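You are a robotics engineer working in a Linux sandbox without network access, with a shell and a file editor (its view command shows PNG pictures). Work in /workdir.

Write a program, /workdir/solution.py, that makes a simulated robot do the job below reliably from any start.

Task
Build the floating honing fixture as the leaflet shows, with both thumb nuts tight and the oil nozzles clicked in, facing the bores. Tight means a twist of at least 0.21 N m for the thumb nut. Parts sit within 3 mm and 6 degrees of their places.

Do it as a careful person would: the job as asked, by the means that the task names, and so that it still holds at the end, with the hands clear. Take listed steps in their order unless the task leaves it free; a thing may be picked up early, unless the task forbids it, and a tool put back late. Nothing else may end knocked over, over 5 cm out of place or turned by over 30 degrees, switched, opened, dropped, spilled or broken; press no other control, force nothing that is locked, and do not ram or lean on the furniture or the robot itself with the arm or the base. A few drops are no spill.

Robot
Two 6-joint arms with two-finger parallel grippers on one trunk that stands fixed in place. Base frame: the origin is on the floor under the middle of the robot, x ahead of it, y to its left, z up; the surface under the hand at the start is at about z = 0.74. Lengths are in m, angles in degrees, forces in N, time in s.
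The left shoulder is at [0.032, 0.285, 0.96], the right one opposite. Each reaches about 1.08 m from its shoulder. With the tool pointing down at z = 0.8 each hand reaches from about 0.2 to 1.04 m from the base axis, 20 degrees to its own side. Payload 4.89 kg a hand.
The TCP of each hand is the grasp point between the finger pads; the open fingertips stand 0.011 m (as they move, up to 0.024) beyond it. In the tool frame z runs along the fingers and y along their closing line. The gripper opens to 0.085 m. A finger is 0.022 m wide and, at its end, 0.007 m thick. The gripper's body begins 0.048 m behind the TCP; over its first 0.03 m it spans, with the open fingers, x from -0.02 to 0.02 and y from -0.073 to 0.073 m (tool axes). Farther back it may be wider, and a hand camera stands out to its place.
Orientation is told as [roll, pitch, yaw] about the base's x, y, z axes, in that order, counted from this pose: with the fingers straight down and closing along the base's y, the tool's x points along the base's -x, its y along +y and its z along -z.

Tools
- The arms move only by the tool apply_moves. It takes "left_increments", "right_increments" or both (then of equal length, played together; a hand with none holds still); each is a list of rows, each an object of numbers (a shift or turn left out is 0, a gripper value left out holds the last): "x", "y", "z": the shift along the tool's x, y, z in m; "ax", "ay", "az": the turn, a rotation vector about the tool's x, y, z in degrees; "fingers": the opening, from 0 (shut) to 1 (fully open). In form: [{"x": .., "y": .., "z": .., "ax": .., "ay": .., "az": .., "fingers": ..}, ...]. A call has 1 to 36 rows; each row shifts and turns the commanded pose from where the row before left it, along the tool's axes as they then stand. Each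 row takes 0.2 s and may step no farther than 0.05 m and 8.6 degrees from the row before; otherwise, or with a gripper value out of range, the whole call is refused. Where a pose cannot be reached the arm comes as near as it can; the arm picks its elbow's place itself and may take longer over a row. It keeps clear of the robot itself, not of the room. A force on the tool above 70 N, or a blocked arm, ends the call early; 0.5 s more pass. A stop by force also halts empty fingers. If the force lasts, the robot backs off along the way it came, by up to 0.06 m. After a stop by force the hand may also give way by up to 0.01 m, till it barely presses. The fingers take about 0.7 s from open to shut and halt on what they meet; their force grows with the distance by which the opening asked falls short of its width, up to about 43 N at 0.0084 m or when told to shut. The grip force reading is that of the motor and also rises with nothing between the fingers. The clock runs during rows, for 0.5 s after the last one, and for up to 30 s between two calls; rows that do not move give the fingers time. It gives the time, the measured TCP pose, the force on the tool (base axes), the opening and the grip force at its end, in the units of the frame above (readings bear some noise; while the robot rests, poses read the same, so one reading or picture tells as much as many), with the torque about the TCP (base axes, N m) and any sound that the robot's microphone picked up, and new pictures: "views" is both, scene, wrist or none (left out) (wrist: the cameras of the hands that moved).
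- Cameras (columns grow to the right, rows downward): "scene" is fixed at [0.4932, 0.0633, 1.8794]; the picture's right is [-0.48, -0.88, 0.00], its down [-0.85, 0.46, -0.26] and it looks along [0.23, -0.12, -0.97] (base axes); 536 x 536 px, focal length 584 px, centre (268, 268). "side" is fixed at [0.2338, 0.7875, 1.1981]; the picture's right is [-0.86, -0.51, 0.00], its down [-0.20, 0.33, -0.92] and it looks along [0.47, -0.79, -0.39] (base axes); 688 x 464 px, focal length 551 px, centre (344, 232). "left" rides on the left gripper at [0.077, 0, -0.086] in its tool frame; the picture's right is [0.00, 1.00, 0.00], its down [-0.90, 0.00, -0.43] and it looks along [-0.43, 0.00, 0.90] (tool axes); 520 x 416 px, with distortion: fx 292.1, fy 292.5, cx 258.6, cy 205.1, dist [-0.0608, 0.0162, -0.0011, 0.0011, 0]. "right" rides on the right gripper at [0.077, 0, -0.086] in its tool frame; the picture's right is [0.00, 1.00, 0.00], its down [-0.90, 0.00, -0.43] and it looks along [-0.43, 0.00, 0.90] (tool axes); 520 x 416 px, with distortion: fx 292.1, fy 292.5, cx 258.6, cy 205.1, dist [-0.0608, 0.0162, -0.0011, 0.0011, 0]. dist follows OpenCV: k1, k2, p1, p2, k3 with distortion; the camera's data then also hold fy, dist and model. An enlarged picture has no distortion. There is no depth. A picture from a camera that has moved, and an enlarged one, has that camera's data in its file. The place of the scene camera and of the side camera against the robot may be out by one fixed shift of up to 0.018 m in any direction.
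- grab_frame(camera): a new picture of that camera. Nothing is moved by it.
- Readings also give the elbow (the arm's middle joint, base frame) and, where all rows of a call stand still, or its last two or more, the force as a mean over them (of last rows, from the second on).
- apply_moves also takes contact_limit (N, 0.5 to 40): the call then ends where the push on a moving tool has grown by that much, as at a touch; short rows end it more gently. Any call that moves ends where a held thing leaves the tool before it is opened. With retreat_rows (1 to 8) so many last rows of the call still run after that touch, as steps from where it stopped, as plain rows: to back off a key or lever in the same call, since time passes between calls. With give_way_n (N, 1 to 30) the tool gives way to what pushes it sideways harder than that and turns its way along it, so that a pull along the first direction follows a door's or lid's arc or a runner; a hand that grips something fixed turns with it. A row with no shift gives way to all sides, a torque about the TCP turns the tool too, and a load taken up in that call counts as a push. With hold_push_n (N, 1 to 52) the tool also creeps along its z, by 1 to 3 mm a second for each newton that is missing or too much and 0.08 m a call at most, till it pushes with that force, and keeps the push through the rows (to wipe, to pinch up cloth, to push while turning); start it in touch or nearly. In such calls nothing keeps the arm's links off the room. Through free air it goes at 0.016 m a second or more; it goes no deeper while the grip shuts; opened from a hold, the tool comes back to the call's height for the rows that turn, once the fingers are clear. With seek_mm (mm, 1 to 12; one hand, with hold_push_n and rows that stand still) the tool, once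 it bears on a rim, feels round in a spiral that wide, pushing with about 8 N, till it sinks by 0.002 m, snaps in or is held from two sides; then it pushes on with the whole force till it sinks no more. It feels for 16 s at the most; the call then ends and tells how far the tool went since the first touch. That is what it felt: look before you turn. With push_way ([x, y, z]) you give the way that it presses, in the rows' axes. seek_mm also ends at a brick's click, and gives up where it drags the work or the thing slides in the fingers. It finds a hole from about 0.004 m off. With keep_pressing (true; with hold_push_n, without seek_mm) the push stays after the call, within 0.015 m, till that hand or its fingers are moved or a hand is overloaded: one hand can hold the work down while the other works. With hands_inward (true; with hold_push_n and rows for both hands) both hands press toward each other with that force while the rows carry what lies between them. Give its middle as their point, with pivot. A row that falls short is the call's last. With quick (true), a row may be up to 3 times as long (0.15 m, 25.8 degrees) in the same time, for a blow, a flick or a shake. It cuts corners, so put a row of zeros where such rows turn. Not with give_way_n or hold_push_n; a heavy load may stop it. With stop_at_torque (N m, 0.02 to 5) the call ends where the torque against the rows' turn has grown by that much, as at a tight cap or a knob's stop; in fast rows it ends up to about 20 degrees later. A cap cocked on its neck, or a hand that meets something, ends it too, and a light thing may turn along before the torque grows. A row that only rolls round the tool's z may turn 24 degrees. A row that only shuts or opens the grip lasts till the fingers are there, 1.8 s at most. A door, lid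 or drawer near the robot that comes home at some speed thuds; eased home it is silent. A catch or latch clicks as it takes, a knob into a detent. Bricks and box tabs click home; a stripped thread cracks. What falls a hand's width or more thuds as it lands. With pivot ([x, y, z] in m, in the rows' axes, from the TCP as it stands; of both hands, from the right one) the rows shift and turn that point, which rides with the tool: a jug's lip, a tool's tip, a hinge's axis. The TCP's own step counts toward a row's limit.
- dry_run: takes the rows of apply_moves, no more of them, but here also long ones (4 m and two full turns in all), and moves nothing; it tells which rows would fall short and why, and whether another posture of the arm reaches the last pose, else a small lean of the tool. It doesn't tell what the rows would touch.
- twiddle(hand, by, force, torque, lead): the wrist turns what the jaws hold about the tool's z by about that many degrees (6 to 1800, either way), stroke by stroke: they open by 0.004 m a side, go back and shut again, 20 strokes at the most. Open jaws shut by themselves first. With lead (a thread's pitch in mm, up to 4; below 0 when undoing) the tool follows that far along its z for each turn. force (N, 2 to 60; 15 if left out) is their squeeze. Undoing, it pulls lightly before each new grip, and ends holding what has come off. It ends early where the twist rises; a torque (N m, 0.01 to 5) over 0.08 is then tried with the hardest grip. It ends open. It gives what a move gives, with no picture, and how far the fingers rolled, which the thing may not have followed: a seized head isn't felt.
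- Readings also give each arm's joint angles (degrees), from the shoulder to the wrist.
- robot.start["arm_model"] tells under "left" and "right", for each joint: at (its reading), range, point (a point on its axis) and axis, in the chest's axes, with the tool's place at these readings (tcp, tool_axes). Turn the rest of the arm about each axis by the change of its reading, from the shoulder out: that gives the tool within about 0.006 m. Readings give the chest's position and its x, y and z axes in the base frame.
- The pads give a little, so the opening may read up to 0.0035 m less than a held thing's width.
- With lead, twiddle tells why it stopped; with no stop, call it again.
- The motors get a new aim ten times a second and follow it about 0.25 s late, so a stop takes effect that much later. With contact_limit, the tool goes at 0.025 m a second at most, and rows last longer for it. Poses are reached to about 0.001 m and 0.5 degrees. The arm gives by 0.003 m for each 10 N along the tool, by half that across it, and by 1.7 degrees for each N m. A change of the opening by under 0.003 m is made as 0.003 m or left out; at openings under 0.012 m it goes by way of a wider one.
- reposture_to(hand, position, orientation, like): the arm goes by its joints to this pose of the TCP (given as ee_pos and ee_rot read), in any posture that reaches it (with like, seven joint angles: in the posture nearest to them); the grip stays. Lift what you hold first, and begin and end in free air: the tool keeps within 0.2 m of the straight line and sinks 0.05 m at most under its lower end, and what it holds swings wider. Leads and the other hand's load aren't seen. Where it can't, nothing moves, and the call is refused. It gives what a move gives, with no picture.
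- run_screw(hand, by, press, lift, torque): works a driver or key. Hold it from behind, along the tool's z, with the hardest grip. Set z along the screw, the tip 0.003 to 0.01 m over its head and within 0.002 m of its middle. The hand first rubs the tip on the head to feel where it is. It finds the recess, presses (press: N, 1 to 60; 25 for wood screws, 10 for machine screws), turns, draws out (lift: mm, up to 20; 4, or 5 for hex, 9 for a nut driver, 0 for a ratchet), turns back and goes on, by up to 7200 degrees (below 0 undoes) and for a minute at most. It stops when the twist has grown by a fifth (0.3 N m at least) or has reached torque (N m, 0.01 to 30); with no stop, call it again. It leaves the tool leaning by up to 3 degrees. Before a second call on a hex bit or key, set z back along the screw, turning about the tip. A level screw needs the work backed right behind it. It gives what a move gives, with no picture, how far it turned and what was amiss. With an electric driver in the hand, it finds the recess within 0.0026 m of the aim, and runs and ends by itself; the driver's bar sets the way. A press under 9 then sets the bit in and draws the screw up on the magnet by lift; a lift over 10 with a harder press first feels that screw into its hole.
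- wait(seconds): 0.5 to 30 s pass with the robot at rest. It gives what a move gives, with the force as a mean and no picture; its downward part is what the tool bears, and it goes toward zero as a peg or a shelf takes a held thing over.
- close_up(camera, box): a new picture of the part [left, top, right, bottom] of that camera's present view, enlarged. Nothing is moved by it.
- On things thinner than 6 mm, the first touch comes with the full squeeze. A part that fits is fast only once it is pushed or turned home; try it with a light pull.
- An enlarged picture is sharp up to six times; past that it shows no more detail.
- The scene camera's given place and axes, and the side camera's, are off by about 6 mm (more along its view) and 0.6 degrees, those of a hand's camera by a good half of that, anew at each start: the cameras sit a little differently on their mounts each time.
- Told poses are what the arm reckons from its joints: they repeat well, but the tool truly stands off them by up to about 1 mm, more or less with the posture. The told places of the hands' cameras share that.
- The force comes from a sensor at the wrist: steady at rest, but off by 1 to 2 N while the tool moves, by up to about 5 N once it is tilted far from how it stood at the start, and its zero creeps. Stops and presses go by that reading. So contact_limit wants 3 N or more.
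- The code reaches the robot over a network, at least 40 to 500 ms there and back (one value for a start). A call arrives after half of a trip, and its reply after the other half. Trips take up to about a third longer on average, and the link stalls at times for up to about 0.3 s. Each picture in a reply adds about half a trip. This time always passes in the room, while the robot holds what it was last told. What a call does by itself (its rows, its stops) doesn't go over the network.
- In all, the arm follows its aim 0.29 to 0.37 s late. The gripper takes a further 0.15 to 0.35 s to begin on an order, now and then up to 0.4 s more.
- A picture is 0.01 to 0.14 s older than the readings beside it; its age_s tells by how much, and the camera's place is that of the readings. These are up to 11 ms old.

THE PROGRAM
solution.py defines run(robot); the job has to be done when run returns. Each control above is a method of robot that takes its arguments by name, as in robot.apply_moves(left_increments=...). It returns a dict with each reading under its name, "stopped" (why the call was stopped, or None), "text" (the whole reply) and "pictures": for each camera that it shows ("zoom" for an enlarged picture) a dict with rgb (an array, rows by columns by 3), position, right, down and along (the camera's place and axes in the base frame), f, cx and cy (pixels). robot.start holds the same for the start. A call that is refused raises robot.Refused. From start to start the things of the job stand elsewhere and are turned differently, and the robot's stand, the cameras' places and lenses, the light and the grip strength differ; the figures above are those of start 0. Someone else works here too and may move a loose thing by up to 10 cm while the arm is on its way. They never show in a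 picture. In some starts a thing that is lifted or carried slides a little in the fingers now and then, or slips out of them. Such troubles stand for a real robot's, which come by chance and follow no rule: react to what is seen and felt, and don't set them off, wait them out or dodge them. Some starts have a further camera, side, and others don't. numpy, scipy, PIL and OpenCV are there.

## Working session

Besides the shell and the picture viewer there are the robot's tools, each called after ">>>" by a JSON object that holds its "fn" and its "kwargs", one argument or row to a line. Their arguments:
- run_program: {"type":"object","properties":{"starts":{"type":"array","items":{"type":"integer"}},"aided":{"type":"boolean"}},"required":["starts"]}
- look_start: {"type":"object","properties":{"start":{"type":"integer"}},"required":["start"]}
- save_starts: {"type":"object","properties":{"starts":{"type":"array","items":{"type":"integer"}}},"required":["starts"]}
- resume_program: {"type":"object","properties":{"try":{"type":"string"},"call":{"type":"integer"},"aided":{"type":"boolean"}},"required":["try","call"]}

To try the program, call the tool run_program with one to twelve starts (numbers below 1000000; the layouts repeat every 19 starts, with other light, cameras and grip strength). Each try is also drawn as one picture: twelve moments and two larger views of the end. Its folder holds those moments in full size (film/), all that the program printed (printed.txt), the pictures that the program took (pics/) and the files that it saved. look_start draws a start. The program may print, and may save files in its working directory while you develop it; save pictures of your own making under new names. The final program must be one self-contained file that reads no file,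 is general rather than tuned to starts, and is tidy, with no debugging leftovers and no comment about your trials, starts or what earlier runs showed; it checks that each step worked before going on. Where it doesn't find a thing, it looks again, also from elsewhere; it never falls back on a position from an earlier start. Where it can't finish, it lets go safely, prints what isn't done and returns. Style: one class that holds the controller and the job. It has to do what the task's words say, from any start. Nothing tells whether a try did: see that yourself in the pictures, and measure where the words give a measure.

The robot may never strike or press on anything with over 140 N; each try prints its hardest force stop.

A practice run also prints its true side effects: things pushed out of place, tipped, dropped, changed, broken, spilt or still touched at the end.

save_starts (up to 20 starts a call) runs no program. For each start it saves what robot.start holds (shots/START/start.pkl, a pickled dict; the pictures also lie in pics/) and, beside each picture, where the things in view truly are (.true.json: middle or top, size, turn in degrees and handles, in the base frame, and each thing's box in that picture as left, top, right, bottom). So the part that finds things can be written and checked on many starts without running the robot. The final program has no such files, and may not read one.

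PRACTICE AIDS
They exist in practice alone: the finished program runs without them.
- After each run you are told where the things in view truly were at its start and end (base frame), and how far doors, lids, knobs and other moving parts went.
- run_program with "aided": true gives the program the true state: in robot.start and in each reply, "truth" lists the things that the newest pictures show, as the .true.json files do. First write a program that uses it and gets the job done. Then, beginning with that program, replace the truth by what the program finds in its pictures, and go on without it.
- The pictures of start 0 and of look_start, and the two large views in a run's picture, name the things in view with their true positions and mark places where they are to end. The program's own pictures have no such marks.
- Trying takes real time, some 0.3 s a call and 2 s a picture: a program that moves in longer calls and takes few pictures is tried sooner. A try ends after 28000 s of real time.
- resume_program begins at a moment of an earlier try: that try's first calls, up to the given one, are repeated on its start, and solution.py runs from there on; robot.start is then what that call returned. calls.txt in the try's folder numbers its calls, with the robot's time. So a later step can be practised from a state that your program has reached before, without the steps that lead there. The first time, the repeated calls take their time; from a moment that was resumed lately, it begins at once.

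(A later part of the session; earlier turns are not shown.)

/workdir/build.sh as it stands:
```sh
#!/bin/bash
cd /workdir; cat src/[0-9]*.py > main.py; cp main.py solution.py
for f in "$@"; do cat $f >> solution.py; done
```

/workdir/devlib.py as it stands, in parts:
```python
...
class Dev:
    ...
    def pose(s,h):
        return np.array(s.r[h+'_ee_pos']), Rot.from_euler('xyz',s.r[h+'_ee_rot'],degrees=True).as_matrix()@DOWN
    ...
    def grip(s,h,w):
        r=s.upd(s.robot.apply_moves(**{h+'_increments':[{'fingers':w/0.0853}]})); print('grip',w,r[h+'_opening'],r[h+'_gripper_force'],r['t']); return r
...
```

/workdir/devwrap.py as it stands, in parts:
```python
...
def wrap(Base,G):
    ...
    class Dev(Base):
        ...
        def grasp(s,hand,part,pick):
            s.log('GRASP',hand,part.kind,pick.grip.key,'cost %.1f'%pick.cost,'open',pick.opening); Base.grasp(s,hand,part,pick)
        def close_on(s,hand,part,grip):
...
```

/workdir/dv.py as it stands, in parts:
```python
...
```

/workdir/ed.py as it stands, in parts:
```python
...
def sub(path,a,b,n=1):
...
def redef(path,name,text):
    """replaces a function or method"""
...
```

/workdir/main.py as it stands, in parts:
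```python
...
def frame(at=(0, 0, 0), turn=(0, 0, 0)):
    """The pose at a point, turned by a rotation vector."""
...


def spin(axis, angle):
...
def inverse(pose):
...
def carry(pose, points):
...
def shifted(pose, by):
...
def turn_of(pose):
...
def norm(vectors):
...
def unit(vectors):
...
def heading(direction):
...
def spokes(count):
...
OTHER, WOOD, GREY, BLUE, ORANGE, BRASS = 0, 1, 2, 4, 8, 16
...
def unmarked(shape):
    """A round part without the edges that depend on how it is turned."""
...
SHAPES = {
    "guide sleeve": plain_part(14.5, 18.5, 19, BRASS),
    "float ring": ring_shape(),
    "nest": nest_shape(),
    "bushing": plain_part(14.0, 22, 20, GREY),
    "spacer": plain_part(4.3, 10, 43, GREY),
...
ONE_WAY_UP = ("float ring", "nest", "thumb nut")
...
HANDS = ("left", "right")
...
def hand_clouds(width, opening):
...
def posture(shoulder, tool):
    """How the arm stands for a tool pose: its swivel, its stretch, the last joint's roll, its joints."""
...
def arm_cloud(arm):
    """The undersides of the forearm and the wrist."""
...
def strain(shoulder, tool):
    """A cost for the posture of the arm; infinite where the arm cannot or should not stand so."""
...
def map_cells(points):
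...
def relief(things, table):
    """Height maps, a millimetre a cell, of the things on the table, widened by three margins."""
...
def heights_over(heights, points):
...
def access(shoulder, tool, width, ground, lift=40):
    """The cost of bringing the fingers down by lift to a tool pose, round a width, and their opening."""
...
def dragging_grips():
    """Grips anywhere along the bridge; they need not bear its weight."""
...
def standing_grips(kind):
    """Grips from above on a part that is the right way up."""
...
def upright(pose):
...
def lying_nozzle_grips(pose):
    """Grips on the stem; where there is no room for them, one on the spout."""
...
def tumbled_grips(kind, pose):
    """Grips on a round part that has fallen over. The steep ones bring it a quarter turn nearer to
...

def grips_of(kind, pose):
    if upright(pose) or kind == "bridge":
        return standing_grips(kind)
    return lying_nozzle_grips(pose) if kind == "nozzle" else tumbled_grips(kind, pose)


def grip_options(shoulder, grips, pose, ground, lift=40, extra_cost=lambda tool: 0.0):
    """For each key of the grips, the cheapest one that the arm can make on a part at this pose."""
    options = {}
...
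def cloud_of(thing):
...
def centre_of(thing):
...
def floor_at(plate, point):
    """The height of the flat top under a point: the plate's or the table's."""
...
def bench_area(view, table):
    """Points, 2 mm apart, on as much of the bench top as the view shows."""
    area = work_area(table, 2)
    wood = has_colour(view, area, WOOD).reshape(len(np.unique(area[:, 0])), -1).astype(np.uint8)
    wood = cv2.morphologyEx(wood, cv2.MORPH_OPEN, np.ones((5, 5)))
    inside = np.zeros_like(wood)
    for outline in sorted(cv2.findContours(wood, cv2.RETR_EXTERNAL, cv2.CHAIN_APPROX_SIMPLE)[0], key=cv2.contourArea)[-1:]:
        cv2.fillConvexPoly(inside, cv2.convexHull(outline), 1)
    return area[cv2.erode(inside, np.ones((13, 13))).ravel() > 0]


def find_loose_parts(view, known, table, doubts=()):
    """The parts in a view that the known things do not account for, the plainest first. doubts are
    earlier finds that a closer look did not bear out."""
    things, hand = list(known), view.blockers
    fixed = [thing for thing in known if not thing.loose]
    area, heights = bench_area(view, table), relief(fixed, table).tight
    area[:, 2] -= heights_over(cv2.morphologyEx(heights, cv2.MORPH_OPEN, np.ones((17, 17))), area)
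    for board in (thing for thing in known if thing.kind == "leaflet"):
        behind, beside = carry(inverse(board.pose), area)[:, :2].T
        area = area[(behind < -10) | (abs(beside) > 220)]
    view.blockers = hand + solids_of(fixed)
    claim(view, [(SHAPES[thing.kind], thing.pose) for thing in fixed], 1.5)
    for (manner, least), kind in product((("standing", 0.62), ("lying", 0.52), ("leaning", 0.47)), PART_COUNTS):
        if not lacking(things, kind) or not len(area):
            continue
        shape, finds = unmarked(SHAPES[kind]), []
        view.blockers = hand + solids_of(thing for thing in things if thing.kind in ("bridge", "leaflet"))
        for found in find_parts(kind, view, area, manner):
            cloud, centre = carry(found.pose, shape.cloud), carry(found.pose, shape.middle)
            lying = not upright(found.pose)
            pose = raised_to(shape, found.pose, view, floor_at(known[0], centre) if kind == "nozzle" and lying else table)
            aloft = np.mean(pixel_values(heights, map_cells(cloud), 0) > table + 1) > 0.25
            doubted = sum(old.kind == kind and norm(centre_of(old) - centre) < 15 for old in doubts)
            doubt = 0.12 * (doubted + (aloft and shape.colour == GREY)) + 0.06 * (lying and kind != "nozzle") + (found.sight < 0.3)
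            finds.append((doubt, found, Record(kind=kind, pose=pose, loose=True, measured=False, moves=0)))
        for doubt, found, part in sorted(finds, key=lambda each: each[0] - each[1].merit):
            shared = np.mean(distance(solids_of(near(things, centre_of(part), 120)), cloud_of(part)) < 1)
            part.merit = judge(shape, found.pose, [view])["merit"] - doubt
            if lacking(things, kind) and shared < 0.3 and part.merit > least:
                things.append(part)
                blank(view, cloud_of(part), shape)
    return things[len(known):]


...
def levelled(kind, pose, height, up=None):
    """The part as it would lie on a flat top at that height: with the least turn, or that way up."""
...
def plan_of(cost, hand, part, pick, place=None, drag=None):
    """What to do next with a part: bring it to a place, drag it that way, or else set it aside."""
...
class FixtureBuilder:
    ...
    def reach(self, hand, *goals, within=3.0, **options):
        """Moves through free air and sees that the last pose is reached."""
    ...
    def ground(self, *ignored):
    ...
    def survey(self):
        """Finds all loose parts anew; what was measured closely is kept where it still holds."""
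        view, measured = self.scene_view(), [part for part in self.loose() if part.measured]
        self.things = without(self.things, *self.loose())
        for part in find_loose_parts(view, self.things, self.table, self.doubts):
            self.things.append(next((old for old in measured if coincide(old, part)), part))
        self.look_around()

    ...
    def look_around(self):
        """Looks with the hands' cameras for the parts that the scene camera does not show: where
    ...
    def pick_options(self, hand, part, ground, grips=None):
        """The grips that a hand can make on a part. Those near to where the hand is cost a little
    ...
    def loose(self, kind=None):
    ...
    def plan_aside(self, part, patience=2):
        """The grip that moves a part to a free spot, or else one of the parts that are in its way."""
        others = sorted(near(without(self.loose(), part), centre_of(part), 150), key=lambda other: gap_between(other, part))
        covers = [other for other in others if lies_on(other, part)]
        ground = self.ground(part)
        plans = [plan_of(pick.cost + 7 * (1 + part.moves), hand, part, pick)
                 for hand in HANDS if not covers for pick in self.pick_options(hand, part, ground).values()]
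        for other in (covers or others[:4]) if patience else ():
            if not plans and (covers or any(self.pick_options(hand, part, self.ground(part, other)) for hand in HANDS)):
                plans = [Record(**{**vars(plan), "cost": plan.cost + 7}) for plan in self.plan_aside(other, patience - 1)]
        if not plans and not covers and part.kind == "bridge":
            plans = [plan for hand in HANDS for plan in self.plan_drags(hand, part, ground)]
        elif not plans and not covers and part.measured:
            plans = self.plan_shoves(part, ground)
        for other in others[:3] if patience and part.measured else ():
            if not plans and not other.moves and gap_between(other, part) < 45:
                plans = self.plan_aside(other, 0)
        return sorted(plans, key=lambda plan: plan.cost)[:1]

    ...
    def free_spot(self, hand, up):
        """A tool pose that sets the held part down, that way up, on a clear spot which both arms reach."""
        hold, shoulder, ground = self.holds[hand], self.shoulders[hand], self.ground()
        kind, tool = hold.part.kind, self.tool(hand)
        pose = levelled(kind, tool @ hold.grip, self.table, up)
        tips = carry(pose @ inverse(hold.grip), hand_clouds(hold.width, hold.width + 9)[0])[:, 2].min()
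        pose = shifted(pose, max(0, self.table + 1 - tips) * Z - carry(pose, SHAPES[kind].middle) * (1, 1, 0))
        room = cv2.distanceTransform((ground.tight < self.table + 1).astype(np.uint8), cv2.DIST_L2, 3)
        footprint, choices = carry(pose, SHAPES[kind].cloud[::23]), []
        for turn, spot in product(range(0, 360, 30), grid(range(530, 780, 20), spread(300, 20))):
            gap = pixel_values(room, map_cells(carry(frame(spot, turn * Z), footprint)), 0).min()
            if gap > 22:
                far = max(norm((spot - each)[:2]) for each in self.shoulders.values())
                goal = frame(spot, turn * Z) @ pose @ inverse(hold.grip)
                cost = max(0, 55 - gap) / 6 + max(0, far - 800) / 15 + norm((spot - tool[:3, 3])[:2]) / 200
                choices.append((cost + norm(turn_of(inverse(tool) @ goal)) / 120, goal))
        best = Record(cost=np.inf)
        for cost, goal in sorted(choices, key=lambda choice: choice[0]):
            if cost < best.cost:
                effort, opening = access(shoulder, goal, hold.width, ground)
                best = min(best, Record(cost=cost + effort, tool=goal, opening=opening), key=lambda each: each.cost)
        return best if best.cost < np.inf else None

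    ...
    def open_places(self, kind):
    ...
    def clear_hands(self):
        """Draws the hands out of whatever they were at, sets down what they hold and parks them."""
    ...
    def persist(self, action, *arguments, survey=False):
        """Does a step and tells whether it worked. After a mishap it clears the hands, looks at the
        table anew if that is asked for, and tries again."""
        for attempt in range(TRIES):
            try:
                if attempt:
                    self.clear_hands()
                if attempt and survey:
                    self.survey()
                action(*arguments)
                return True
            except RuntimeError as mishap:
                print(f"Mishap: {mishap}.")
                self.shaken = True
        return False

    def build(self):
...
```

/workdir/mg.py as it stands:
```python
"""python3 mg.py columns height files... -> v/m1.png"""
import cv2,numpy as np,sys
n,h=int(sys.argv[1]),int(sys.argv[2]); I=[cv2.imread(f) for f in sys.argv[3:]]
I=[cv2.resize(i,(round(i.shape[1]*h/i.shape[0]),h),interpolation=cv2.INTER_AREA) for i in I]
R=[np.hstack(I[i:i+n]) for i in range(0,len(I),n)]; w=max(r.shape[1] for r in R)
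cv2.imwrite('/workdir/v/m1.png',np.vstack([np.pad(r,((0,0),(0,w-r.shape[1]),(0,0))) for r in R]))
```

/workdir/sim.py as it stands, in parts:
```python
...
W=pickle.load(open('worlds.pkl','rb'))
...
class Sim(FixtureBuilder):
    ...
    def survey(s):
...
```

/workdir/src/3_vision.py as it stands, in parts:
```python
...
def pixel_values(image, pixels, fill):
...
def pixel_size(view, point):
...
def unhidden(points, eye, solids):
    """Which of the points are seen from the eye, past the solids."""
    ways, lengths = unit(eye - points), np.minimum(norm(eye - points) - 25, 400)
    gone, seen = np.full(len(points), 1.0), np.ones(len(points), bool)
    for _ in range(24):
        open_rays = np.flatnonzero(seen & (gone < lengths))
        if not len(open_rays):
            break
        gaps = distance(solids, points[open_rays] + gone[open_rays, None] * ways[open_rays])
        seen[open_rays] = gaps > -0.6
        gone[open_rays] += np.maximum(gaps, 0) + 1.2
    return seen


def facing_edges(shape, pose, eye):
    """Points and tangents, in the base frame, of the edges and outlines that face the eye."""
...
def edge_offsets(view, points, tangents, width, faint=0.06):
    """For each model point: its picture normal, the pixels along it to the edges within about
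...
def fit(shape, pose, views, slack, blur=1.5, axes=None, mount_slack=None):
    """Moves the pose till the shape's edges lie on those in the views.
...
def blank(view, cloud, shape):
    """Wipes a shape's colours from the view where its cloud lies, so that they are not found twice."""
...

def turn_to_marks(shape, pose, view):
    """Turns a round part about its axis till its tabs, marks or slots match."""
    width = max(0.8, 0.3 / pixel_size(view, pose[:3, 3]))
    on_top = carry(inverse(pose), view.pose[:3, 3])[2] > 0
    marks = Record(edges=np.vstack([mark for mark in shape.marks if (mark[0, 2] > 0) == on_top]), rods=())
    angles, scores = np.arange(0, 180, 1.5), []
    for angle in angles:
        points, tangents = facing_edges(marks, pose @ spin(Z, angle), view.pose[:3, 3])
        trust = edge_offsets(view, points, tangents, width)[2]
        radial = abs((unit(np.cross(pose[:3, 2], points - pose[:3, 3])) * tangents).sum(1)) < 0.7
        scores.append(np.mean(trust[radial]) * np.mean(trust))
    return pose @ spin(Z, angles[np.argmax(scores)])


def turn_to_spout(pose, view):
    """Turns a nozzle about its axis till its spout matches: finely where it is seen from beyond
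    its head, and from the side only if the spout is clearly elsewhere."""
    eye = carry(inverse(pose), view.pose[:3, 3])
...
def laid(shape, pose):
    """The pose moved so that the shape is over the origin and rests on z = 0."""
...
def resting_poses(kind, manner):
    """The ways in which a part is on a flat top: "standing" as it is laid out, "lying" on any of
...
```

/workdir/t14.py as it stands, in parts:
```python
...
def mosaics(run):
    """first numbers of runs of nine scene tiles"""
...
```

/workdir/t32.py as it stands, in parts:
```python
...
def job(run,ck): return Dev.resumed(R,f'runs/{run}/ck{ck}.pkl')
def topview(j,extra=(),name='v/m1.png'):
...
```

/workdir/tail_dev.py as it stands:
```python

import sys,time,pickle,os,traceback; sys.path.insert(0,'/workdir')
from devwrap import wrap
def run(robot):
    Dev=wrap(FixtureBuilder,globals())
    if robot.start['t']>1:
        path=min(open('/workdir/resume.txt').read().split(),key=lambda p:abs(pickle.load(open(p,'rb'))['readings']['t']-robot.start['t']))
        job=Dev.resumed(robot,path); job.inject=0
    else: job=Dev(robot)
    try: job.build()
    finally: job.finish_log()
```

View /workdir/v/m1.png

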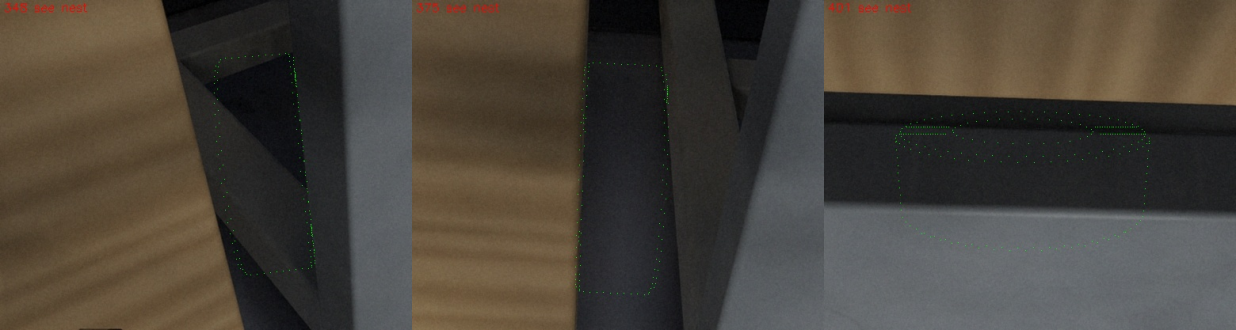

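```bash
cd /workdir && cp -r src src_v5 && cat > e1.py <<'EOF'
from ed import *
redef(V,'turn_to_marks','''
def turn_to_marks(shape, pose, view):
    """Turns a round part about its axis till its tabs, marks or slots match."""
    width = max(0.8, 0.3 / pixel_size(view, pose[:3, 3]))
    on_top = carry(inverse(pose), view.pose[:3, 3])[2] > 0
    marks = Record(edges=np.vstack([mark for mark in shape.marks if (mark[0, 2] > 0) == on_top]), rods=())

    def score(turned):
        points, tangents = facing_edges(marks, turned, view.pose[:3, 3])
        radial = abs((unit(np.cross(pose[:3, 2], points - pose[:3, 3])) * tangents).sum(1)) < 0.7
        if not radial.any():
            return 0.0
        trust = edge_offsets(view, points, tangents, width, faint=0.3)[2]
        return np.mean(trust[radial]) * np.mean(trust)

    return max((pose @ spin(Z, angle) for angle in np.arange(0, 180, 1.5)), key=score)
''')
sub(P,"cv2.erode(inside, np.ones((13, 13)))","cv2.erode(inside, np.ones((25, 25)))")
sub('/workdir/devwrap.py',"pick.grip.key,'cost","getattr(pick.grip,'key','held'),'cost")
EOF
python3 e1.py; ./build.sh tail_dev.py; python3 -c "
from t14 import *
print(mosaics('022_start141'))"; cat t28.py; python3 t19.py 022_start141 2 228 nest 800 0
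```

```text
[[6, 7, 8, 9, 10, 11, 12, 13, 14], [191, 192, 193, 194, 195, 196, 197, 198, 199], [255, 256, 257, 258, 259, 260, 261, 262, 263], [287, 288, 289, 290, 291, 292, 293, 294, 295], [319, 320, 321, 322, 323, 324, 325, 326, 327], [346, 347, 348, 349, 350, 351, 352, 353, 354], [374, 375, 377, 378, 379, 380, 381, 382, 383], [401, 402, 403, 404, 405, 406, 407, 408, 409], [430, 431, 432, 433, 434, 435, 436, 437, 438]]
"""re-run inspect on logged close views: python3 t28.py glob kind"""
from t10 import *
import glob,sys,re
class Fake(FixtureBuilder):
    def __init__(s): pass
    def part_view(s,hand,part,margin=8):
        d,v=load(s.run,s.n); return v
ims=[];cnt=0
for f in sorted(glob.glob(f'runs/{sys.argv[1]}/d*_see_{sys.argv[2]}.jpg')):
    run=f.split('/')[1]; n=int(f.split('/')[2][1:5])
    d,v=load(run,n); kind,pose=d['items'][0]
    cks=[int(c.split('ck')[-1][:-4]) for c in glob.glob(f'runs/{run}/ck*.pkl')]; cks=[c for c in cks if c<=n]
    if not cks: continue
    j=Fake(); j.doubts=[]; vars(j).update(pickle.load(open(f'runs/{run}/ck{max(cks)}.pkl','rb'))); j.run,j.n=run,n
    line=[l for l in open(f'runs/{run}/log.txt') if l.startswith(f'[{n} ') and 'inspect' in l][0]
    moved=np.array(re.search(r'moved \[(.*?)\]',line).group(1).split(),float)
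    own=[t for t in j.things if t.loose and t.kind==kind]
    if own: j.things=without(j.things,min(own,key=lambda t:norm(t.pose[:3,3]-pose[:3,3])))
    part=Record(kind=kind,pose=shifted(pose,-moved),loose=True); j.things.append(part)
    old=judge(SHAPES[kind],pose,[v])['merit']; cnt+=1
    try: j.inspect(v.hand,part)
    except RuntimeError as e:
        if old>.45: print(run,n,'LOST',old)
        continue
    new=judge(SHAPES[kind],part.pose,[v])['merit']; C=SHAPES[kind].cloud
    dev=distance(placed(SHAPES[kind].solids,pose),carry(part.pose,C)).max()
    low=lambda p:carry(p,C)[:,2].min()-j.table
    if dev>1.2 or not lies_flat(kind,part.pose,floor_at(j.plate,centre_of(part))) and not upright(part.pose):
        print(run,n,kind,'dev %.1f merit %.2f -> %.2f low %.1f -> %.1f tilt %.1f -> %.1f spout up %.2f -> %.2f'%(dev,old,new,low(pose),low(part.pose),angle_between(pose[:3,2],Z),angle_between(part.pose[:3,2],Z),pose[2,0],part.pose[2,0]),flush=True)
print(cnt)
nest standing [813.69 -34.76 760.23] tilt 1.9 yaw -0.0 sup 0.96 col 0.99 sight 0.30 0.95
nest standing [1037.95 -304.6   739.16] tilt 3.4 yaw 0.0 sup 0.43 col 0.71 sight 0.94 0.34
nest standing [920.76  51.85 738.96] tilt 3.4 yaw -0.0 sup 0.44 col 0.68 sight 0.94 0.34
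nest standing [913.56  48.71 739.52] tilt 9.4 yaw 0.2 sup 0.44 col 0.32 sight 0.94 0.23
nest lying [813.69 -34.76 760.23] tilt 1.9 yaw -0.0 sup 0.96 col 0.99 sight 0.30 0.95
nest lying [811.47 -35.78 777.5 ] tilt 177.5 yaw -0.0 sup 0.84 col 0.98 sight 0.22 0.83
nest lying [947.21 190.86 770.44] tilt 89.3 yaw -2.8 sup 0.33 col 0.97 sight 0.40 0.32
nest lying [822.94 -32.41 777.97] tilt 178.9 yaw 0.2 sup 0.32 col 0.73 sight 0.43 0.26
nest leaning [996.86 685.96 759.02] tilt 43.7 yaw -178.2 sup 0.35 col 0.77 sight 0.69 0.30
nest leaning [1094.23  685.54  758.97] tilt 44.9 yaw -176.3 sup 0.34 col 0.80 sight 0.70 0.29
nest leaning [943.88 686.88 758.64] tilt 44.0 yaw -177.7 sup 0.32 col 0.80 sight 0.70 0.28
nest leaning [966.49 686.84 758.42] tilt 44.4 yaw -177.2 sup 0.32 col 0.80 sight 0.70 0.27
[]
```

```bash
cd /workdir && cat > e2.py <<'EOF'
from ed import *
sub(P,'''def find_loose_parts(view, known, table, doubts=()):
    """The parts in a view that the known things do not account for, the plainest first. doubts are
    earlier finds that a closer look did not bear out."""
''','''def doubt_of(part, doubts):
    """What speaks against a find: earlier ones on the same spot that a closer look did not bear out."""
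    return 0.12 * sum(old.kind == part.kind and norm(centre_of(old) - centre_of(part)) < 15 for old in doubts)


def find_loose_parts(view, known, table, doubts=(), remembered=()):
    """The parts in a view that the known things do not account for: those that are still where
    they are remembered, then the others, the plainest first."""
''')
sub(P,'''    for (manner, least), kind in product((("standing", 0.62)''','''    for part in remembered:
        shape = unmarked(SHAPES[part.kind])
        found = fit(shape, part.pose, [view], [2, 2, 0.5, 0.5, 0.5, 0.5])
        if found.sight > 0.12 and found.merit - doubt_of(part, doubts) > 0.6:
            things.append(part)
            blank(view, carry(found.pose, shape.cloud), shape)
    for (manner, least), kind in product((("standing", 0.62)''')
sub(P,'''            aloft = np.mean(pixel_values(heights, map_cells(cloud), 0) > table + 1) > 0.25
            doubted = sum(old.kind == kind and norm(centre_of(old) - centre) < 15 for old in doubts)
            doubt = 0.12 * (doubted + (aloft and shape.colour == GREY)) + 0.06 * (lying and kind != "nozzle") + (found.sight < 0.3)
            finds.append((doubt, found, Record(kind=kind, pose=pose, loose=True, measured=False, moves=0)))
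''','''            part = Record(kind=kind, pose=pose, loose=True, measured=False, moves=0)
            aloft = np.mean(pixel_values(heights, map_cells(cloud), 0) > table + 1) > 0.25
            doubt = 0.12 * (aloft and shape.colour == GREY) + 0.06 * (lying and kind != "nozzle")
            finds.append((doubt + doubt_of(part, doubts) + (found.sight < 0.3), found, part))
''')
sub(J,'''        for part in find_loose_parts(view, self.things, self.table, self.doubts):
''','''        for part in find_loose_parts(view, self.things, self.table, self.doubts, measured):
''')
sub(J,'''        for _ in range(24):
            plan = self.plan(kind, places)
''','''        for _ in range(24):
            if not self.loose(kind):
                self.look_around()
            plan = self.plan(kind, places)
''')
sub(J,"            except RuntimeError as mishap:","            except (RuntimeError, ValueError, IndexError, cv2.error) as mishap:")
EOF
python3 e2.py; ./build.sh tail_dev.py; grep -n -E "bridge|survey|!!!|CHECK" runs/022_start136/log.txt | head -50 | cut -c1-220; cat t15.py | head -40
```

```text
4:[42 88s] CHECKPOINT 42
12:[64 134s] CHECKPOINT 64
20:[84 165s] CHECKPOINT 84
30:[106 205s] CHECKPOINT 106
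38:[126 235s] CHECKPOINT 126
47:[147 267s] CHECKPOINT 147
61:[183 334s] CHECKPOINT 183
69:[205 368s] CHECKPOINT 205
79:[229 411s] CHECKPOINT 229
87:[249 456s] CHECKPOINT 249
95:[271 499s] CHECKPOINT 271
96:[271 499s] plan 17.2 left bridge (40, 12, 0) None False
97:[276 514s] inspect left bridge [953.5  40.  739.5] tilt0.0 yaw-1.6 moved [-0.5  0.3 -3.1] sup=0.89 col=0.98 sig=0.81 mer=0.88
98:[276 514s] plan 58.8 left bridge (10, np.float64(96.0), 0, -5) [-38.6 113.6   0. ] False
99:[278 517s] inspect left bridge [953.7  39.8 739.5] tilt0.0 yaw-1.6 moved [ 0.1 -0.3  0. ] sup=0.87 col=0.98 sig=0.61 mer=0.86
100:[278 517s] plan 58.1 left bridge (10, np.float64(96.0), 0, -5) [-38.6 113.6   0. ] False
101:[278 517s] DRAG left bridge [-38.6 113.6   0. ]
102:[278 517s] GRASP left bridge (10, np.float64(96.0), 0, -5) cost 7.3 open 62
104:[287 538s] !!! no bridge can be gripped
105:[298 546s] survey [] lack {}
106:[298 546s] CHECKPOINT 298
109:[303 560s] plan 60.3 left bridge (0, np.float64(-96.0), 180, 0) [-1.3 20.   0. ] False
110:[306 565s] inspect left bridge [913.4 152.1 739.5] tilt0.0 yaw-1.7 moved [ 0.2  0.7 -5.2] sup=0.89 col=0.98 sig=0.70 mer=0.88
111:[306 565s] !!! no bridge can be gripped
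112:[317 573s] survey [] lack {}
113:[317 573s] CHECKPOINT 317
116:[322 586s] plan 60.3 left bridge (0, np.float64(-96.0), 0, 0) [-1.3 20.   0. ] False
117:[325 590s] inspect left bridge [913.2 151.9 739.5] tilt0.0 yaw178.3 moved [-0.   0.5 -5.3] sup=0.90 col=0.98 sig=0.69 mer=0.89
118:[325 590s] !!! no bridge can be gripped
119:[336 598s] survey [] lack {}
120:[336 598s] CHECKPOINT 336
123:[341 611s] plan 60.3 left bridge (0, np.float64(-96.0), 180, 0) [-1.3 20.   0. ] False
124:[344 615s] inspect left bridge [913.2 152.1 739.5] tilt0.0 yaw-1.7 moved [-0.1  0.6 -5.1] sup=0.89 col=0.98 sig=0.70 mer=0.88
125:[344 615s] !!! no bridge can be gripped
126:[355 623s] survey [] lack {}
127:[355 623s] CHECKPOINT 355
130:[360 636s] plan 60.3 left bridge (0, np.float64(-96.0), 0, 0) [-1.3 20.   0. ] False
131:[363 640s] inspect left bridge [913.2 151.9 739.5] tilt0.0 yaw178.3 moved [-0.   0.5 -5.1] sup=0.89 col=0.98 sig=0.68 mer=0.88
132:[363 640s] !!! no bridge can be gripped
133:[374 649s] survey [] lack {}
134:[374 649s] CHECKPOINT 374
137:[379 661s] plan 60.3 left bridge (0, np.float64(-96.0), 180, 0) [-1.3 20.   0. ] False
138:[382 666s] inspect left bridge [913.4 152.1 739.5] tilt0.0 yaw-1.7 moved [ 0.1  0.6 -5. ] sup=0.89 col=0.98 sig=0.70 mer=0.88
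139:[382 666s] !!! no bridge can be gripped
140:[393 674s] survey [] lack {}
141:[393 674s] CHECKPOINT 393
144:[399 687s] plan 60.3 left bridge (0, np.float64(-96.0), 180, 0) [-1.3 20.   0. ] False
145:[402 692s] inspect left bridge [913.4 152.  739.5] tilt0.0 yaw-1.7 moved [ 0.2  0.5 -5.3] sup=0.89 col=0.98 sig=0.71 mer=0.88
146:[402 692s] !!! no bridge can be gripped
147:[413 700s] survey [] lack {}
from t14 import *
from t3 import truth
def world(m):
    w=wood_chroma(m['rgb']); v=view_of(m,told_pose(m),w)
    P=find_plate(v,740)[0].pose
    P=frame((*P[:2,3],760),Z*heading(P[:3,0]))
    fit(SHAPES['plate'],P,[v],[.01]*6,4,mount_slack=[15,15,15,.6,.6,.6])
    plate=Record(kind='plate',pose=P,loose=False)
    return v,[plate]+find_surroundings(v,plate)
if __name__=='__main__':
  for run,s in (('010_start42',42),('010_start55',55)):
    m=mos(run,mosaics(run)[0]); v,T=world(m)
    for t in truth(s):
        if t['name']=='spacer sleeve':
            c=np.array(t['centre'])*1000; c[2]=740
            A=grid(spread(14,2),spread(14,2))+c
            r=search(SHAPES['spacer'],[np.eye(4)],A,v,2.0,[3,3,2,4,4,4],1)[0]
            size=1+2*int(10/pixel_size(v,c)); sh=cv2.blur((v.colours&GREY>0).astype(np.float32),(size,size))
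            print(s,c,show(r),'merit %.2f'%r.merit,[float(pixel_values(sh,project(v,r.pose[None,:3,3]+h*Z),0)[0].round(2)) for h in (21,43)])
```

```bash
cd /workdir && cat > t38.py <<'EOF'
from t32 import *
j=job('022_start136',271)
for t in j.things: print(t.kind,t.loose,centre_of(t).round(),round(heading(t.pose[:3,0])))
print(j.shoulders)
topview(j,name='v/a.png')
j=job('022_start136',298); topview(j,name='v/b.png')
b=j.loose('bridge')[0]; b.pose=frame((913.4,152,739.5),-1.7*Z); b.measured=True
g=j.ground(b)
for hand in HANDS:
    sh=j.shoulders[hand]
    for grip in standing_grips('bridge'):
        tool=b.pose@grip.pose
        if grip.key[1] in (36,-36) and strain(sh,tool)<np.inf:
            f,bd=(carry(tool,c) for c in hand_clouds(48,53))
            print(hand,grip.key,'strain %.1f'%strain(sh,tool),'fing %.1f body %.1f arm %.1f'%(heights_over(g.tight,f).min(),heights_over(g.wide,bd).min(),heights_over(g.wide,arm_cloud(posture(sh,tool))).min()),f[heights_over(g.tight,f).argmin()].round(),bd[heights_over(g.wide,bd).argmin()].round())
EOF
python3 t38.py; python3 mg.py 2 600 v/a.png v/b.png
```

```text
plate False [823.  99. 782.] 0
leaflet False [1093.   81.  877.] -1
rest False [956. 359. 747.] 0
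holder False [ 961. -151.  747.] 0
bridge True [954.  40. 749.] -1
nozzle True [ 657. -191.  750.] -116
nozzle True [ 831. -200.  748.] 96
float ring False [810.  62. 767.] 0
float ring False [810. 136. 767.] 0
guide sleeve False [810. 136. 757.] 0
guide sleeve False [810.  62. 757.] 0
nest False [810. 136. 780.] 0
nest False [810.  62. 780.] 0
bushing False [810. 136. 791.] 0
bushing False [810.  62. 791.] 0
thumb nut True [633. -14. 750.] 2
thumb nut True [741.  54. 750.] 0
spacer False [810. 191. 781.] 0
spacer False [810.   7. 781.] 0
{'left': array([ 60. , 420.2, 959.8]), 'right': array([  60. , -419.8,  959.8])}
left (0, 36, 0) strain 1.1 fing -18.0 body 19.0 arm 133.5 [880. 178. 742.] [866. 209. 784.]
left (10, 36, 0) strain 0.8 fing -18.0 body 16.8 arm 154.8 [881. 198. 742.] [866. 214. 781.]
left (20, 36, 0) strain 0.6 fing -18.0 body 13.4 arm 197.5 [881. 195. 742.] [866. 218. 778.]
left (30, 36, 0) strain 0.4 fing -18.0 body 8.9 arm 179.9 [881. 193. 742.] [866. 222. 773.]
left (40, 36, 0) strain 0.4 fing -18.0 body 3.4 arm 164.9 [881. 190. 742.] [867. 225. 768.]
left (50, 36, 0) strain 0.3 fing -18.0 body -2.9 arm 133.8 [880. 189. 742.] [867. 227. 762.]
left (-10, 36, 0) strain 1.5 fing -18.0 body 21.8 arm 133.8 [880. 180. 742.] [852. 165. 781.]
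left (-20, 36, 0) strain 2.4 fing -18.0 body 2.3 arm 133.9 [880. 183. 742.] [838. 152. 804.]
left (0, -36, 0) strain 1.9 fing -18.0 body 9.5 arm 139.5 [878. 106. 742.] [838. 125. 811.]
left (10, -36, 0) strain 1.3 fing -18.0 body 6.9 arm 129.4 [879. 126. 742.] [838. 148. 808.]
left (20, -36, 0) strain 1.0 fing -18.0 body 6.8 arm 124.3 [879. 123. 742.] [838. 144. 808.]
left (30, -36, 0) strain 0.7 fing -18.0 body 2.4 arm 149.5 [878. 121. 742.] [838. 153. 804.]
left (40, -36, 0) strain 0.5 fing -18.0 body 4.6 arm 155.1 [878. 118. 742.] [838. 151. 806.]
left (50, -36, 0) strain 0.4 fing -18.0 body 2.1 arm 124.0 [878. 117. 742.] [852. 156. 762.]
left (-10, -36, 0) strain 9.3 fing -18.0 body 13.9 arm 141.1 [881. 108. 742.] [838. 128. 815.]
left (0, 36, 0) strain 1.7 fing -18.0 body 9.5 arm 139.5 [878. 106. 742.] [838. 125. 811.]
left (10, 36, 0) strain 9.0 fing -18.0 body 13.9 arm 141.1 [881. 108. 742.] [838. 128. 815.]
left (-10, 36, 0) strain 1.2 fing -18.0 body 6.9 arm 129.4 [879. 126. 742.] [838. 148. 808.]
left (-20, 36, 0) strain 0.9 fing -18.0 body 6.8 arm 124.3 [879. 123. 742.] [838. 144. 808.]
left (0, -36, 0) strain 1.0 fing -18.0 body 19.0 arm 133.5 [880. 178. 742.] [866. 209. 784.]
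left (10, -36, 0) strain 1.4 fing -18.0 body 21.8 arm 133.8 [880. 180. 742.] [852. 165. 781.]
left (20, -36, 0) strain 2.1 fing -18.0 body 2.3 arm 133.9 [880. 183. 742.] [838. 152. 804.]
left (-10, -36, 0) strain 0.7 fing -18.0 body 16.8 arm 154.8 [881. 198. 742.] [866. 214. 781.]
left (-20, -36, 0) strain 0.6 fing -18.0 body 13.4 arm 197.5 [881. 195. 742.] [866. 218. 778.]
right (50, 36, 0) strain 9.0 fing -18.0 body -22.2 arm 88.2 [878. 117. 742.] [836.  59. 779.]
```

View /workdir/v/m1.png

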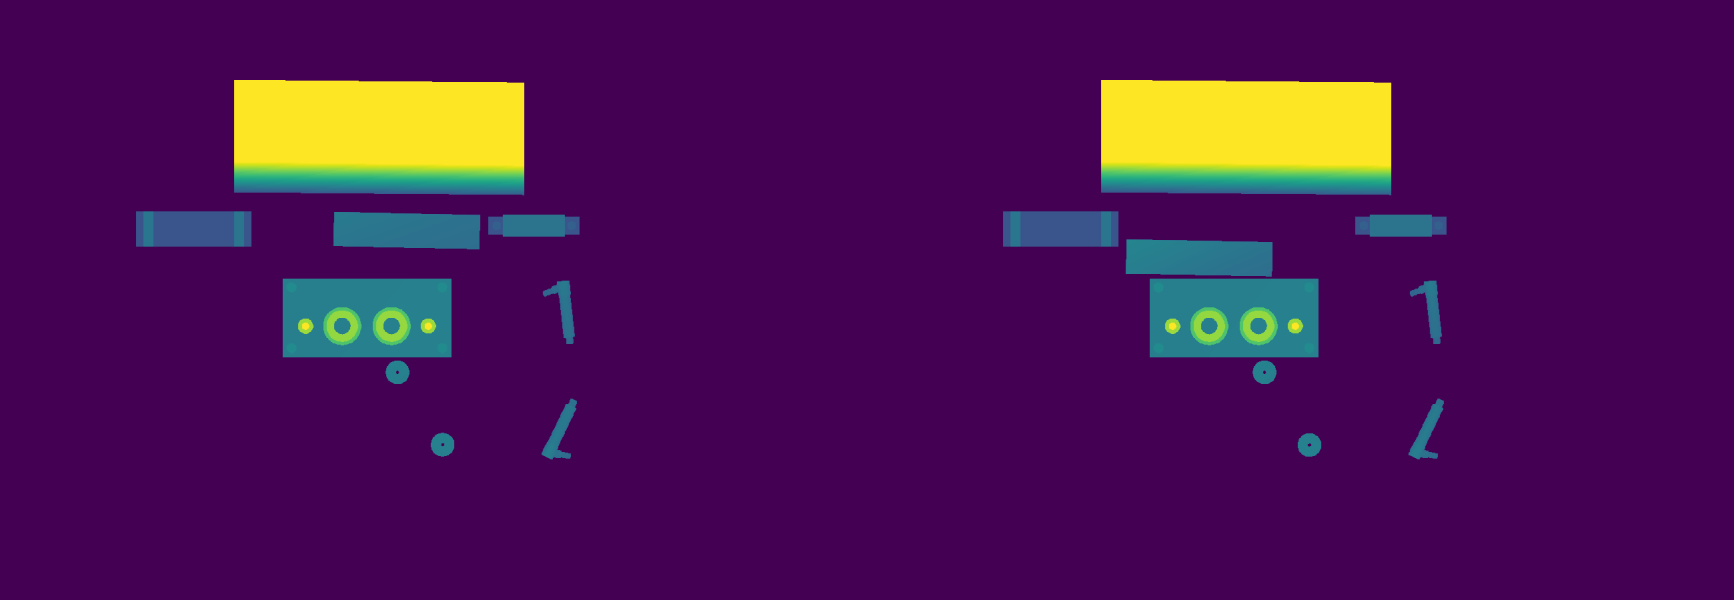

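```bash
cd /workdir && cat > e3.py <<'EOF'
from ed import *
redef(P,'grips_of','''
def grips_of(kind, pose):
    if kind == "bridge":
        return standing_grips(kind) + [grip for grip in dragging_grips() if grip.key[-1] and abs(grip.key[1]) <= 32]
    if upright(pose):
        return standing_grips(kind)
    return lying_nozzle_grips(pose) if kind == "nozzle" else tumbled_grips(kind, pose)
''')
redef(J,'plan_drags','''
    def plan_drags(self, part, ground):
        """The clear ways to slide the bridge, where it cannot be lifted, to where it can be, or else
        toward an arm."""
        cloud, plans = cloud_of(part)[::7], []
        picks = [(hand, pick) for hand in HANDS
                 for pick in self.pick_options(hand, part, ground, dragging_grips()).values()]
        picks.sort(key=lambda each: each[1].cost)
        for way in spokes(48):
            fitting = picks[:4] + picks[4::6]
            for drag in np.arange(20, 241, 20)[:, None] * way:
                fitting = [(hand, pick) for hand, pick in fitting if
                           access(self.shoulders[hand], shifted(pick.tool, drag), pick.grip.width, ground)[0] < np.inf]
                if not fitting or heights_over(ground.easy, cloud + drag).min() < -2:
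                    break
                hand, pick = fitting[0]
                gain = -np.diff(norm(centre_of(part) + [0 * drag, drag] - self.shoulders[hand]))[0]
                plans.append(plan_of(60 + pick.cost - gain / 8, hand, part, pick, drag=drag))
        for plan in sorted(plans, key=lambda each: each.cost):
            moved = shifted(part.pose, plan.drag)
            if any(access(shoulder, moved @ grip.pose, grip.width, ground)[0] < 4
                   for grip in standing_grips("bridge")[::3] for shoulder in self.shoulders.values()):
                return [plan]
        return [plan for plan in plans if plan.cost < 59 + plan.pick.cost]
''')
sub(J,"plans = [plan for hand in HANDS for plan in self.plan_drags(hand, part, ground)]\n        elif not plans","plans = self.plan_drags(part, ground)\n        if not plans")
EOF
python3 e3.py; ./build.sh tail_dev.py; cat > t38.py <<'EOF'
from t32 import *
for ck,pose in ((271,frame((953.6,40,739.5),-1.6*Z)),(298,frame((913.4,152,739.5),-1.7*Z))):
    j=job('022_start136',ck)
    b=j.loose('bridge')[0]; b.pose=pose; b.measured=True
    t=time.time(); p=j.plan('bridge',j.open_places('bridge'))
    print('%.1fs'%(time.time()-t),p.cost,p.hand,p.part.kind,centre_of(p.part),getattr(p.pick,'grip',None) and p.pick.grip.key,p.drag,p.place is not None)
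    t=time.time(); P=j.plan_drags(b,j.ground(b)); print('%.1fs'%(time.time()-t),[(round(p.cost,1),p.hand,p.pick.grip.key,p.drag.round()) for p in P[:5]])
EOF
python3 t38.py
```

```text
0.5s 16.658514334191217 left bridge [953.6  40.  745.5] (30, np.float64(32.0), 0, -5) None False
0.7s [(np.float64(60.5), 'left', (10, np.float64(96.0), 0, -5), array([-23., 118.,   0.]))]
1.0s 63.10469256768063 left bridge [913.4 152.  745.5] (0, np.float64(-96.0), 180, 0) [16.6 11.1  0. ] False
0.6s [(np.float64(63.1), 'left', (0, np.float64(-96.0), 180, 0), array([17., 11.,  0.]))]
```

```bash
cd /workdir && cat > mc.py <<'EOF'
"""Monte-Carlo stress of the planner."""
from sim import *
import io,contextlib
def clear(s,part,pose):
    c=carry(pose,SHAPES[part.kind].cloud[::3])
    others=[t for t in s.things if t is not part]
    if c[:,0].min()<470 or abs(c[:,1]).max()>640 or c[:,0].max()>1150: return False
    h=relief(others,s.table).easy
    return heights_over(h,c).min()>-0.6
def scatter(s,part,about,reach,tumble):
    r=s.rng
    for _ in range(200):
        a=r.uniform(0,6.283); d=reach*np.sqrt(r.uniform(0.05,1)); at=np.array([about[0]+d*np.cos(a),about[1]+d*np.sin(a),0])
        if tumble:
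            P=resting_poses(part.kind,'lying')
            if part.kind not in('nozzle','bridge'): P=[laid(SHAPES[part.kind],spin(X,t)) for t in ((0,0,90,180) if part.kind in ONE_WAY_UP else (0,0,90))]
            base=spin(Z,r.uniform(0,360))@P[r.integers(len(P))]
            base=laid(SHAPES[part.kind],base)
        else:
            base=laid(SHAPES[part.kind],spin(Z,r.uniform(-20,20))@levelled(part.kind,part.pose,0))
        pose=shifted(base,at+Z*(floor_at(s.plate,at) if tumble else s.table))
        c=carry(pose,SHAPES[part.kind].cloud[::9])
        if tumble and np.mean([floor_at(s.plate,p)==floor_at(s.plate,at) for p in c])<.7: continue
        if clear(s,part,pose): part.pose=pose; part.measured=False; return True
class MC(Sim):
    def lower_in(s,hand,kind,place):
        if s.rng.random()<0.1:
            part=s.holds[hand].part; s.holds[hand]=None
            about=centre_of(part) if s.rng.random()<.6 else (s.plate.pose@place)[:3,3]
            scatter(s,part,about,110,True); s.seq.append('DROP'); s.open[hand]=85.3
            raise RuntimeError('dropped')
        return Sim.lower_in(s,hand,kind,place)
    def fit_part(s,kind):
        if s.rng.random()<0.15 or kind=='bridge' and s.rng.random()<.5:
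            L=s.loose(kind)
            if L:
                part=L[s.rng.integers(len(L))]; scatter(s,part,centre_of(part),100,False); s.seq.append('MOVED')
        s.state=copy.deepcopy(s.things); s.kind=kind
        return Sim.fit_part(s,kind)
    def centre_nest(s,n): pass
    def look_around(s): pass
    def persist(s,action,*a,**k):
        fails=0
        for i in range(10):
            try:
                if i: s.clear_hands()
                if i and 'can be gripped' in last: s.survey()
                action(*a); return True
            except RuntimeError as e:
                last=str(e)
                if last!='dropped':
                    s.seq.append('FAIL '+last); fails+=1
                    if fails>1: raise
if __name__=='__main__':
    for seed in range(int(sys.argv[1]),int(sys.argv[2]),int(sys.argv[3]) if len(sys.argv)>3 else 1):
        st=19+seed%19; t=time.time(); j=MC(W[st],st); j.rng=np.random.default_rng(seed)
        for x in j.things:
            if x.kind=='leaflet': x.pose=shifted(x.pose,j.rng.uniform(-7,5)*X)
        try:
            with contextlib.redirect_stdout(io.StringIO()): j.build()
            res='ok'
        except RuntimeError as e:
            res='FAILED'; pickle.dump(dict(things=j.things,state=j.state,kind=j.kind,st=st),open(f'mc/{seed}.pkl','wb'))
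        print(seed,st%19,res,'%.0fs'%(time.time()-t),'rows',j.rows,' '.join(j.seq) if res!='ok' or any('FAIL' in x for x in j.seq) else len(j.seq),j.low[:3],flush=True)
EOF
mkdir -p mc; (timeout 560 python3 mc.py 0 400 2 > mc0.out 2>&1 &  timeout 560 python3 mc.py 1 400 2 > mc1.out 2>&1; wait); cat mc0.out mc1.out | cut -c1-420
```

```text
0 0 ok 51s rows 1784 23 []
2 2 ok 42s rows 1482 20 []
4 4 ok 44s rows 1572 20 []
6 6 ok 39s rows 1678 27 []
8 8 ok 47s rows 1622 20 []
10 10 ok 47s rows 1787 23 []
12 12 ok 46s rows 1462 22 []
14 14 ok 43s rows 1790 22 []
16 16 ok 68s rows 2322 sleL1 DROP MOVED sleL1! sleL1! rinL1! rinL1! nesL0! MOVED nesL1! busR0 DROP busL0! busR0! spaR0! spaR3! MOVED briL0! MOVED nutR0 DROP nutR0! MOVED nutR20 nutR20 nutR20 nutR20 nutR20 nutR20 nutR20 nutR20 nutR20 nutR20 nutR20 nutR20 FAIL no good grip on the thumb nut was found MOVED nutL6 nutL0! MOVED nozR4! nozR8/sl6 nozL0 DROP MOVED nozL3! []
18 18 ok 47s rows 1835 26 []
20 1 ok 40s rows 1642 22 []
22 3 ok 41s rows 1564 24 []
1 1 ok 37s rows 1462 17 []
3 3 ok 50s rows 1854 25 []
5 5 ok 55s rows 2163 31 []
7 7 ok 59s rows 2080 34 []
9 9 ok 47s rows 2108 28 []
11 11 ok 54s rows 2083 30 []
13 13 ok 53s rows 2034 34 []
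15 15 ok 43s rows 1590 23 []
17 17 ok 59s rows 2219 27 []
19 0 ok 42s rows 1534 20 []
21 2 ok 49s rows 1698 26 []
```

```bash
cd /workdir && cat > mcd.py <<'EOF'
from mc import *
seed=int(sys.argv[1]); st=19+seed%19; j=MC(W[st],st); j.rng=np.random.default_rng(seed)
for x in j.things:
    if x.kind=='leaflet': x.pose=shifted(x.pose,j.rng.uniform(-7,5)*X)
old=j.grasp
def g(h,part,pick):
    if part.kind==sys.argv[2]: print(h,part.kind,centre_of(part).round(),'up',part.pose[2,:3].round(2),getattr(pick.grip,'key',0),round(pick.cost,1),flush=True)
    old(h,part,pick)
j.grasp=g
try: j.build()
except RuntimeError as e: print(e)
EOF
python3 mcd.py 16 "thumb nut"
```

```text
right thumb nut [ 645. -340.  750.] up [ 0. -0.  1.] (0, 7, 0, 0) 0.0
right thumb nut [ 865. -150.  750.] up [-0.  0.  1.] (0, 7, 0, 0) 0.2
right thumb nut [725.  41. 756.] up [0. 1. 0.] (0, 0, 0) 20.0
right thumb nut [690.  40. 756.] up [0. 1. 0.] (0, 0, 0) 20.0
right thumb nut [690.  40. 756.] up [0. 1. 0.] (0, 0, 0) 20.0
right thumb nut [690.  40. 756.] up [0. 1. 0.] (0, 0, 0) 20.0
right thumb nut [690.  40. 756.] up [0. 1. 0.] (0, 0, 0) 20.0
right thumb nut [690.  40. 756.] up [0. 1. 0.] (0, 0, 0) 20.0
right thumb nut [690.  40. 756.] up [0. 1. 0.] (0, 0, 0) 20.0
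right thumb nut [690.  40. 756.] up [0. 1. 0.] (0, 0, 0) 20.0
right thumb nut [690.  40. 756.] up [0. 1. 0.] (0, 0, 0) 20.0
right thumb nut [690.  40. 756.] up [0. 1. 0.] (0, 0, 0) 20.0
right thumb nut [690.  40. 756.] up [0. 1. 0.] (0, 0, 0) 20.0
right thumb nut [690.  40. 756.] up [0. 1. 0.] (0, 0, 0) 20.0
left thumb nut [622. -12. 756.] up [0. 1. 0.] ('turn', -40, 0) 5.8
left thumb nut [630.   0. 750.] up [0. 0. 1.] (0, 7, 0, 0) 0.0
The fixture is built.
```

```bash
cd /workdir && cat > e4.py <<'EOF'
from ed import *
sub(J,'''                choices.append((cost + norm(turn_of(inverse(tool) @ goal)) / 120, goal))
''','''                cost += 8 * (kind in ONE_WAY_UP) * max(0, (goal @ hold.grip)[0, 2] + 0.2)
                choices.append((cost + norm(turn_of(inverse(tool) @ goal)) / 120, goal))
''')
sub(J,'''        """A tool pose that sets the held part down, that way up, on a clear spot which both arms reach."""
''','''        """A tool pose that sets the held part down, that way up, on a clear spot which both arms reach.
        The top of a part that is yet to be stood up should not face away from them."""
''')
EOF
python3 e4.py; ./build.sh tail_dev.py; python3 mcd.py 16 "thumb nut"; (timeout 500 python3 t17.py 0 > r0.out 2>&1 & timeout 500 python3 t17.py 1 > r1.out 2>&1; wait); cat r0.out r1.out | cut -c1-200 | grep -v "lack {} low \[\] PH \[\]"; cat r0.out r1.out | wc -l
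```

```text
right thumb nut [ 645. -340.  750.] up [ 0. -0.  1.] (0, 7, 0, 0) 0.0
right thumb nut [ 865. -150.  750.] up [-0.  0.  1.] (0, 7, 0, 0) 0.2
right thumb nut [725.  41. 756.] up [0. 1. 0.] (0, 0, 0) 20.0
right thumb nut [690.  40. 756.] up [0. 1. 0.] ('turn', -40, 0) 5.9
left thumb nut [690.  60. 750.] up [-0.  0.  1.] (0, 7, 0, 0) 0.0
The fixture is built.
21 11s 4 lack {'float ring': 1} low [] PH []
25 8s 4 lack {'float ring': 1} low [] PH []
29 9s 4 lack {'float ring': 1} low [] PH []
37 10s 4 lack {'float ring': 1} low [('guide sleeve', 0.54)] PH []
97 9s 4 lack {'float ring': 1} low [] PH []
120 8s 4 lack {'float ring': 1} low [] PH []
124 8s 4 lack {'float ring': 1} low [] PH []
129 15s 4 lack {} low [('spacer', 0.55)] PH []
132 8s 4 lack {'float ring': 1} low [] PH []
135 9s 4 lack {'float ring': 1} low [] PH []
55 15s 4 lack {} low [('spacer', 0.56)] PH []
59 9s 4 lack {'float ring': 1} low [] PH []
63 8s 4 lack {'float ring': 1} low [] PH []
124 9s 4 lack {'float ring': 1} low [] PH []
127 7s 3 lack {} low [('guide sleeve', 0.53)] PH []
138 13s 4 lack {} low [('spacer', 0.6)] PH []
147 9s 4 lack {'float ring': 1} low [('guide sleeve', 0.58)] PH []
56
```

```bash
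cd /workdir && ./build.sh tail_dev.py && python3 -c "import ast;ast.parse(open('solution.py').read());print('ok')" && grep -c "remembered" src/4_planning.py && grep -n "yet to be stood up" src/5_job.py && pgrep -fa "python3" | head; cat tail_dev.py rep.py
```

```text
ok
3
499:        The top of a part that is yet to be stood up should not face away from them."""

import sys,time,pickle,os,traceback; sys.path.insert(0,'/workdir')
from devwrap import wrap
def run(robot):
    Dev=wrap(FixtureBuilder,globals())
    if robot.start['t']>1:
        path=min(open('/workdir/resume.txt').read().split(),key=lambda p:abs(pickle.load(open(p,'rb'))['readings']['t']-robot.start['t']))
        job=Dev.resumed(robot,path); job.inject=0
    else: job=Dev(robot)
    try: job.build()
    finally: job.finish_log()
"""short report of runs: python3 rep.py 014"""
import glob,sys,re
for d in sorted(glob.glob(f'runs/{sys.argv[1]}*')):
    try: L=open(d+'/log.txt').read().split('\n')
    except Exception as e: print(d,e); continue
    s=int(d.split('start')[1]); print('==',d,'layout',s%19,L[-2] if len(L)>1 else '','asides',sum('ASIDE' in l for l in L),'|',open(d+'/printed.txt').read().strip().split('\n')[-1][:150] if glob.glob(d+'/printed.txt') else '')
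    for l in L:
        if '!!!' in l or 'lack {\'' in l or ('heard' in l and 'snap' not in l): print('   ',l[:60]+' ... '+l[-60:] if len(l)>140 else l)
```

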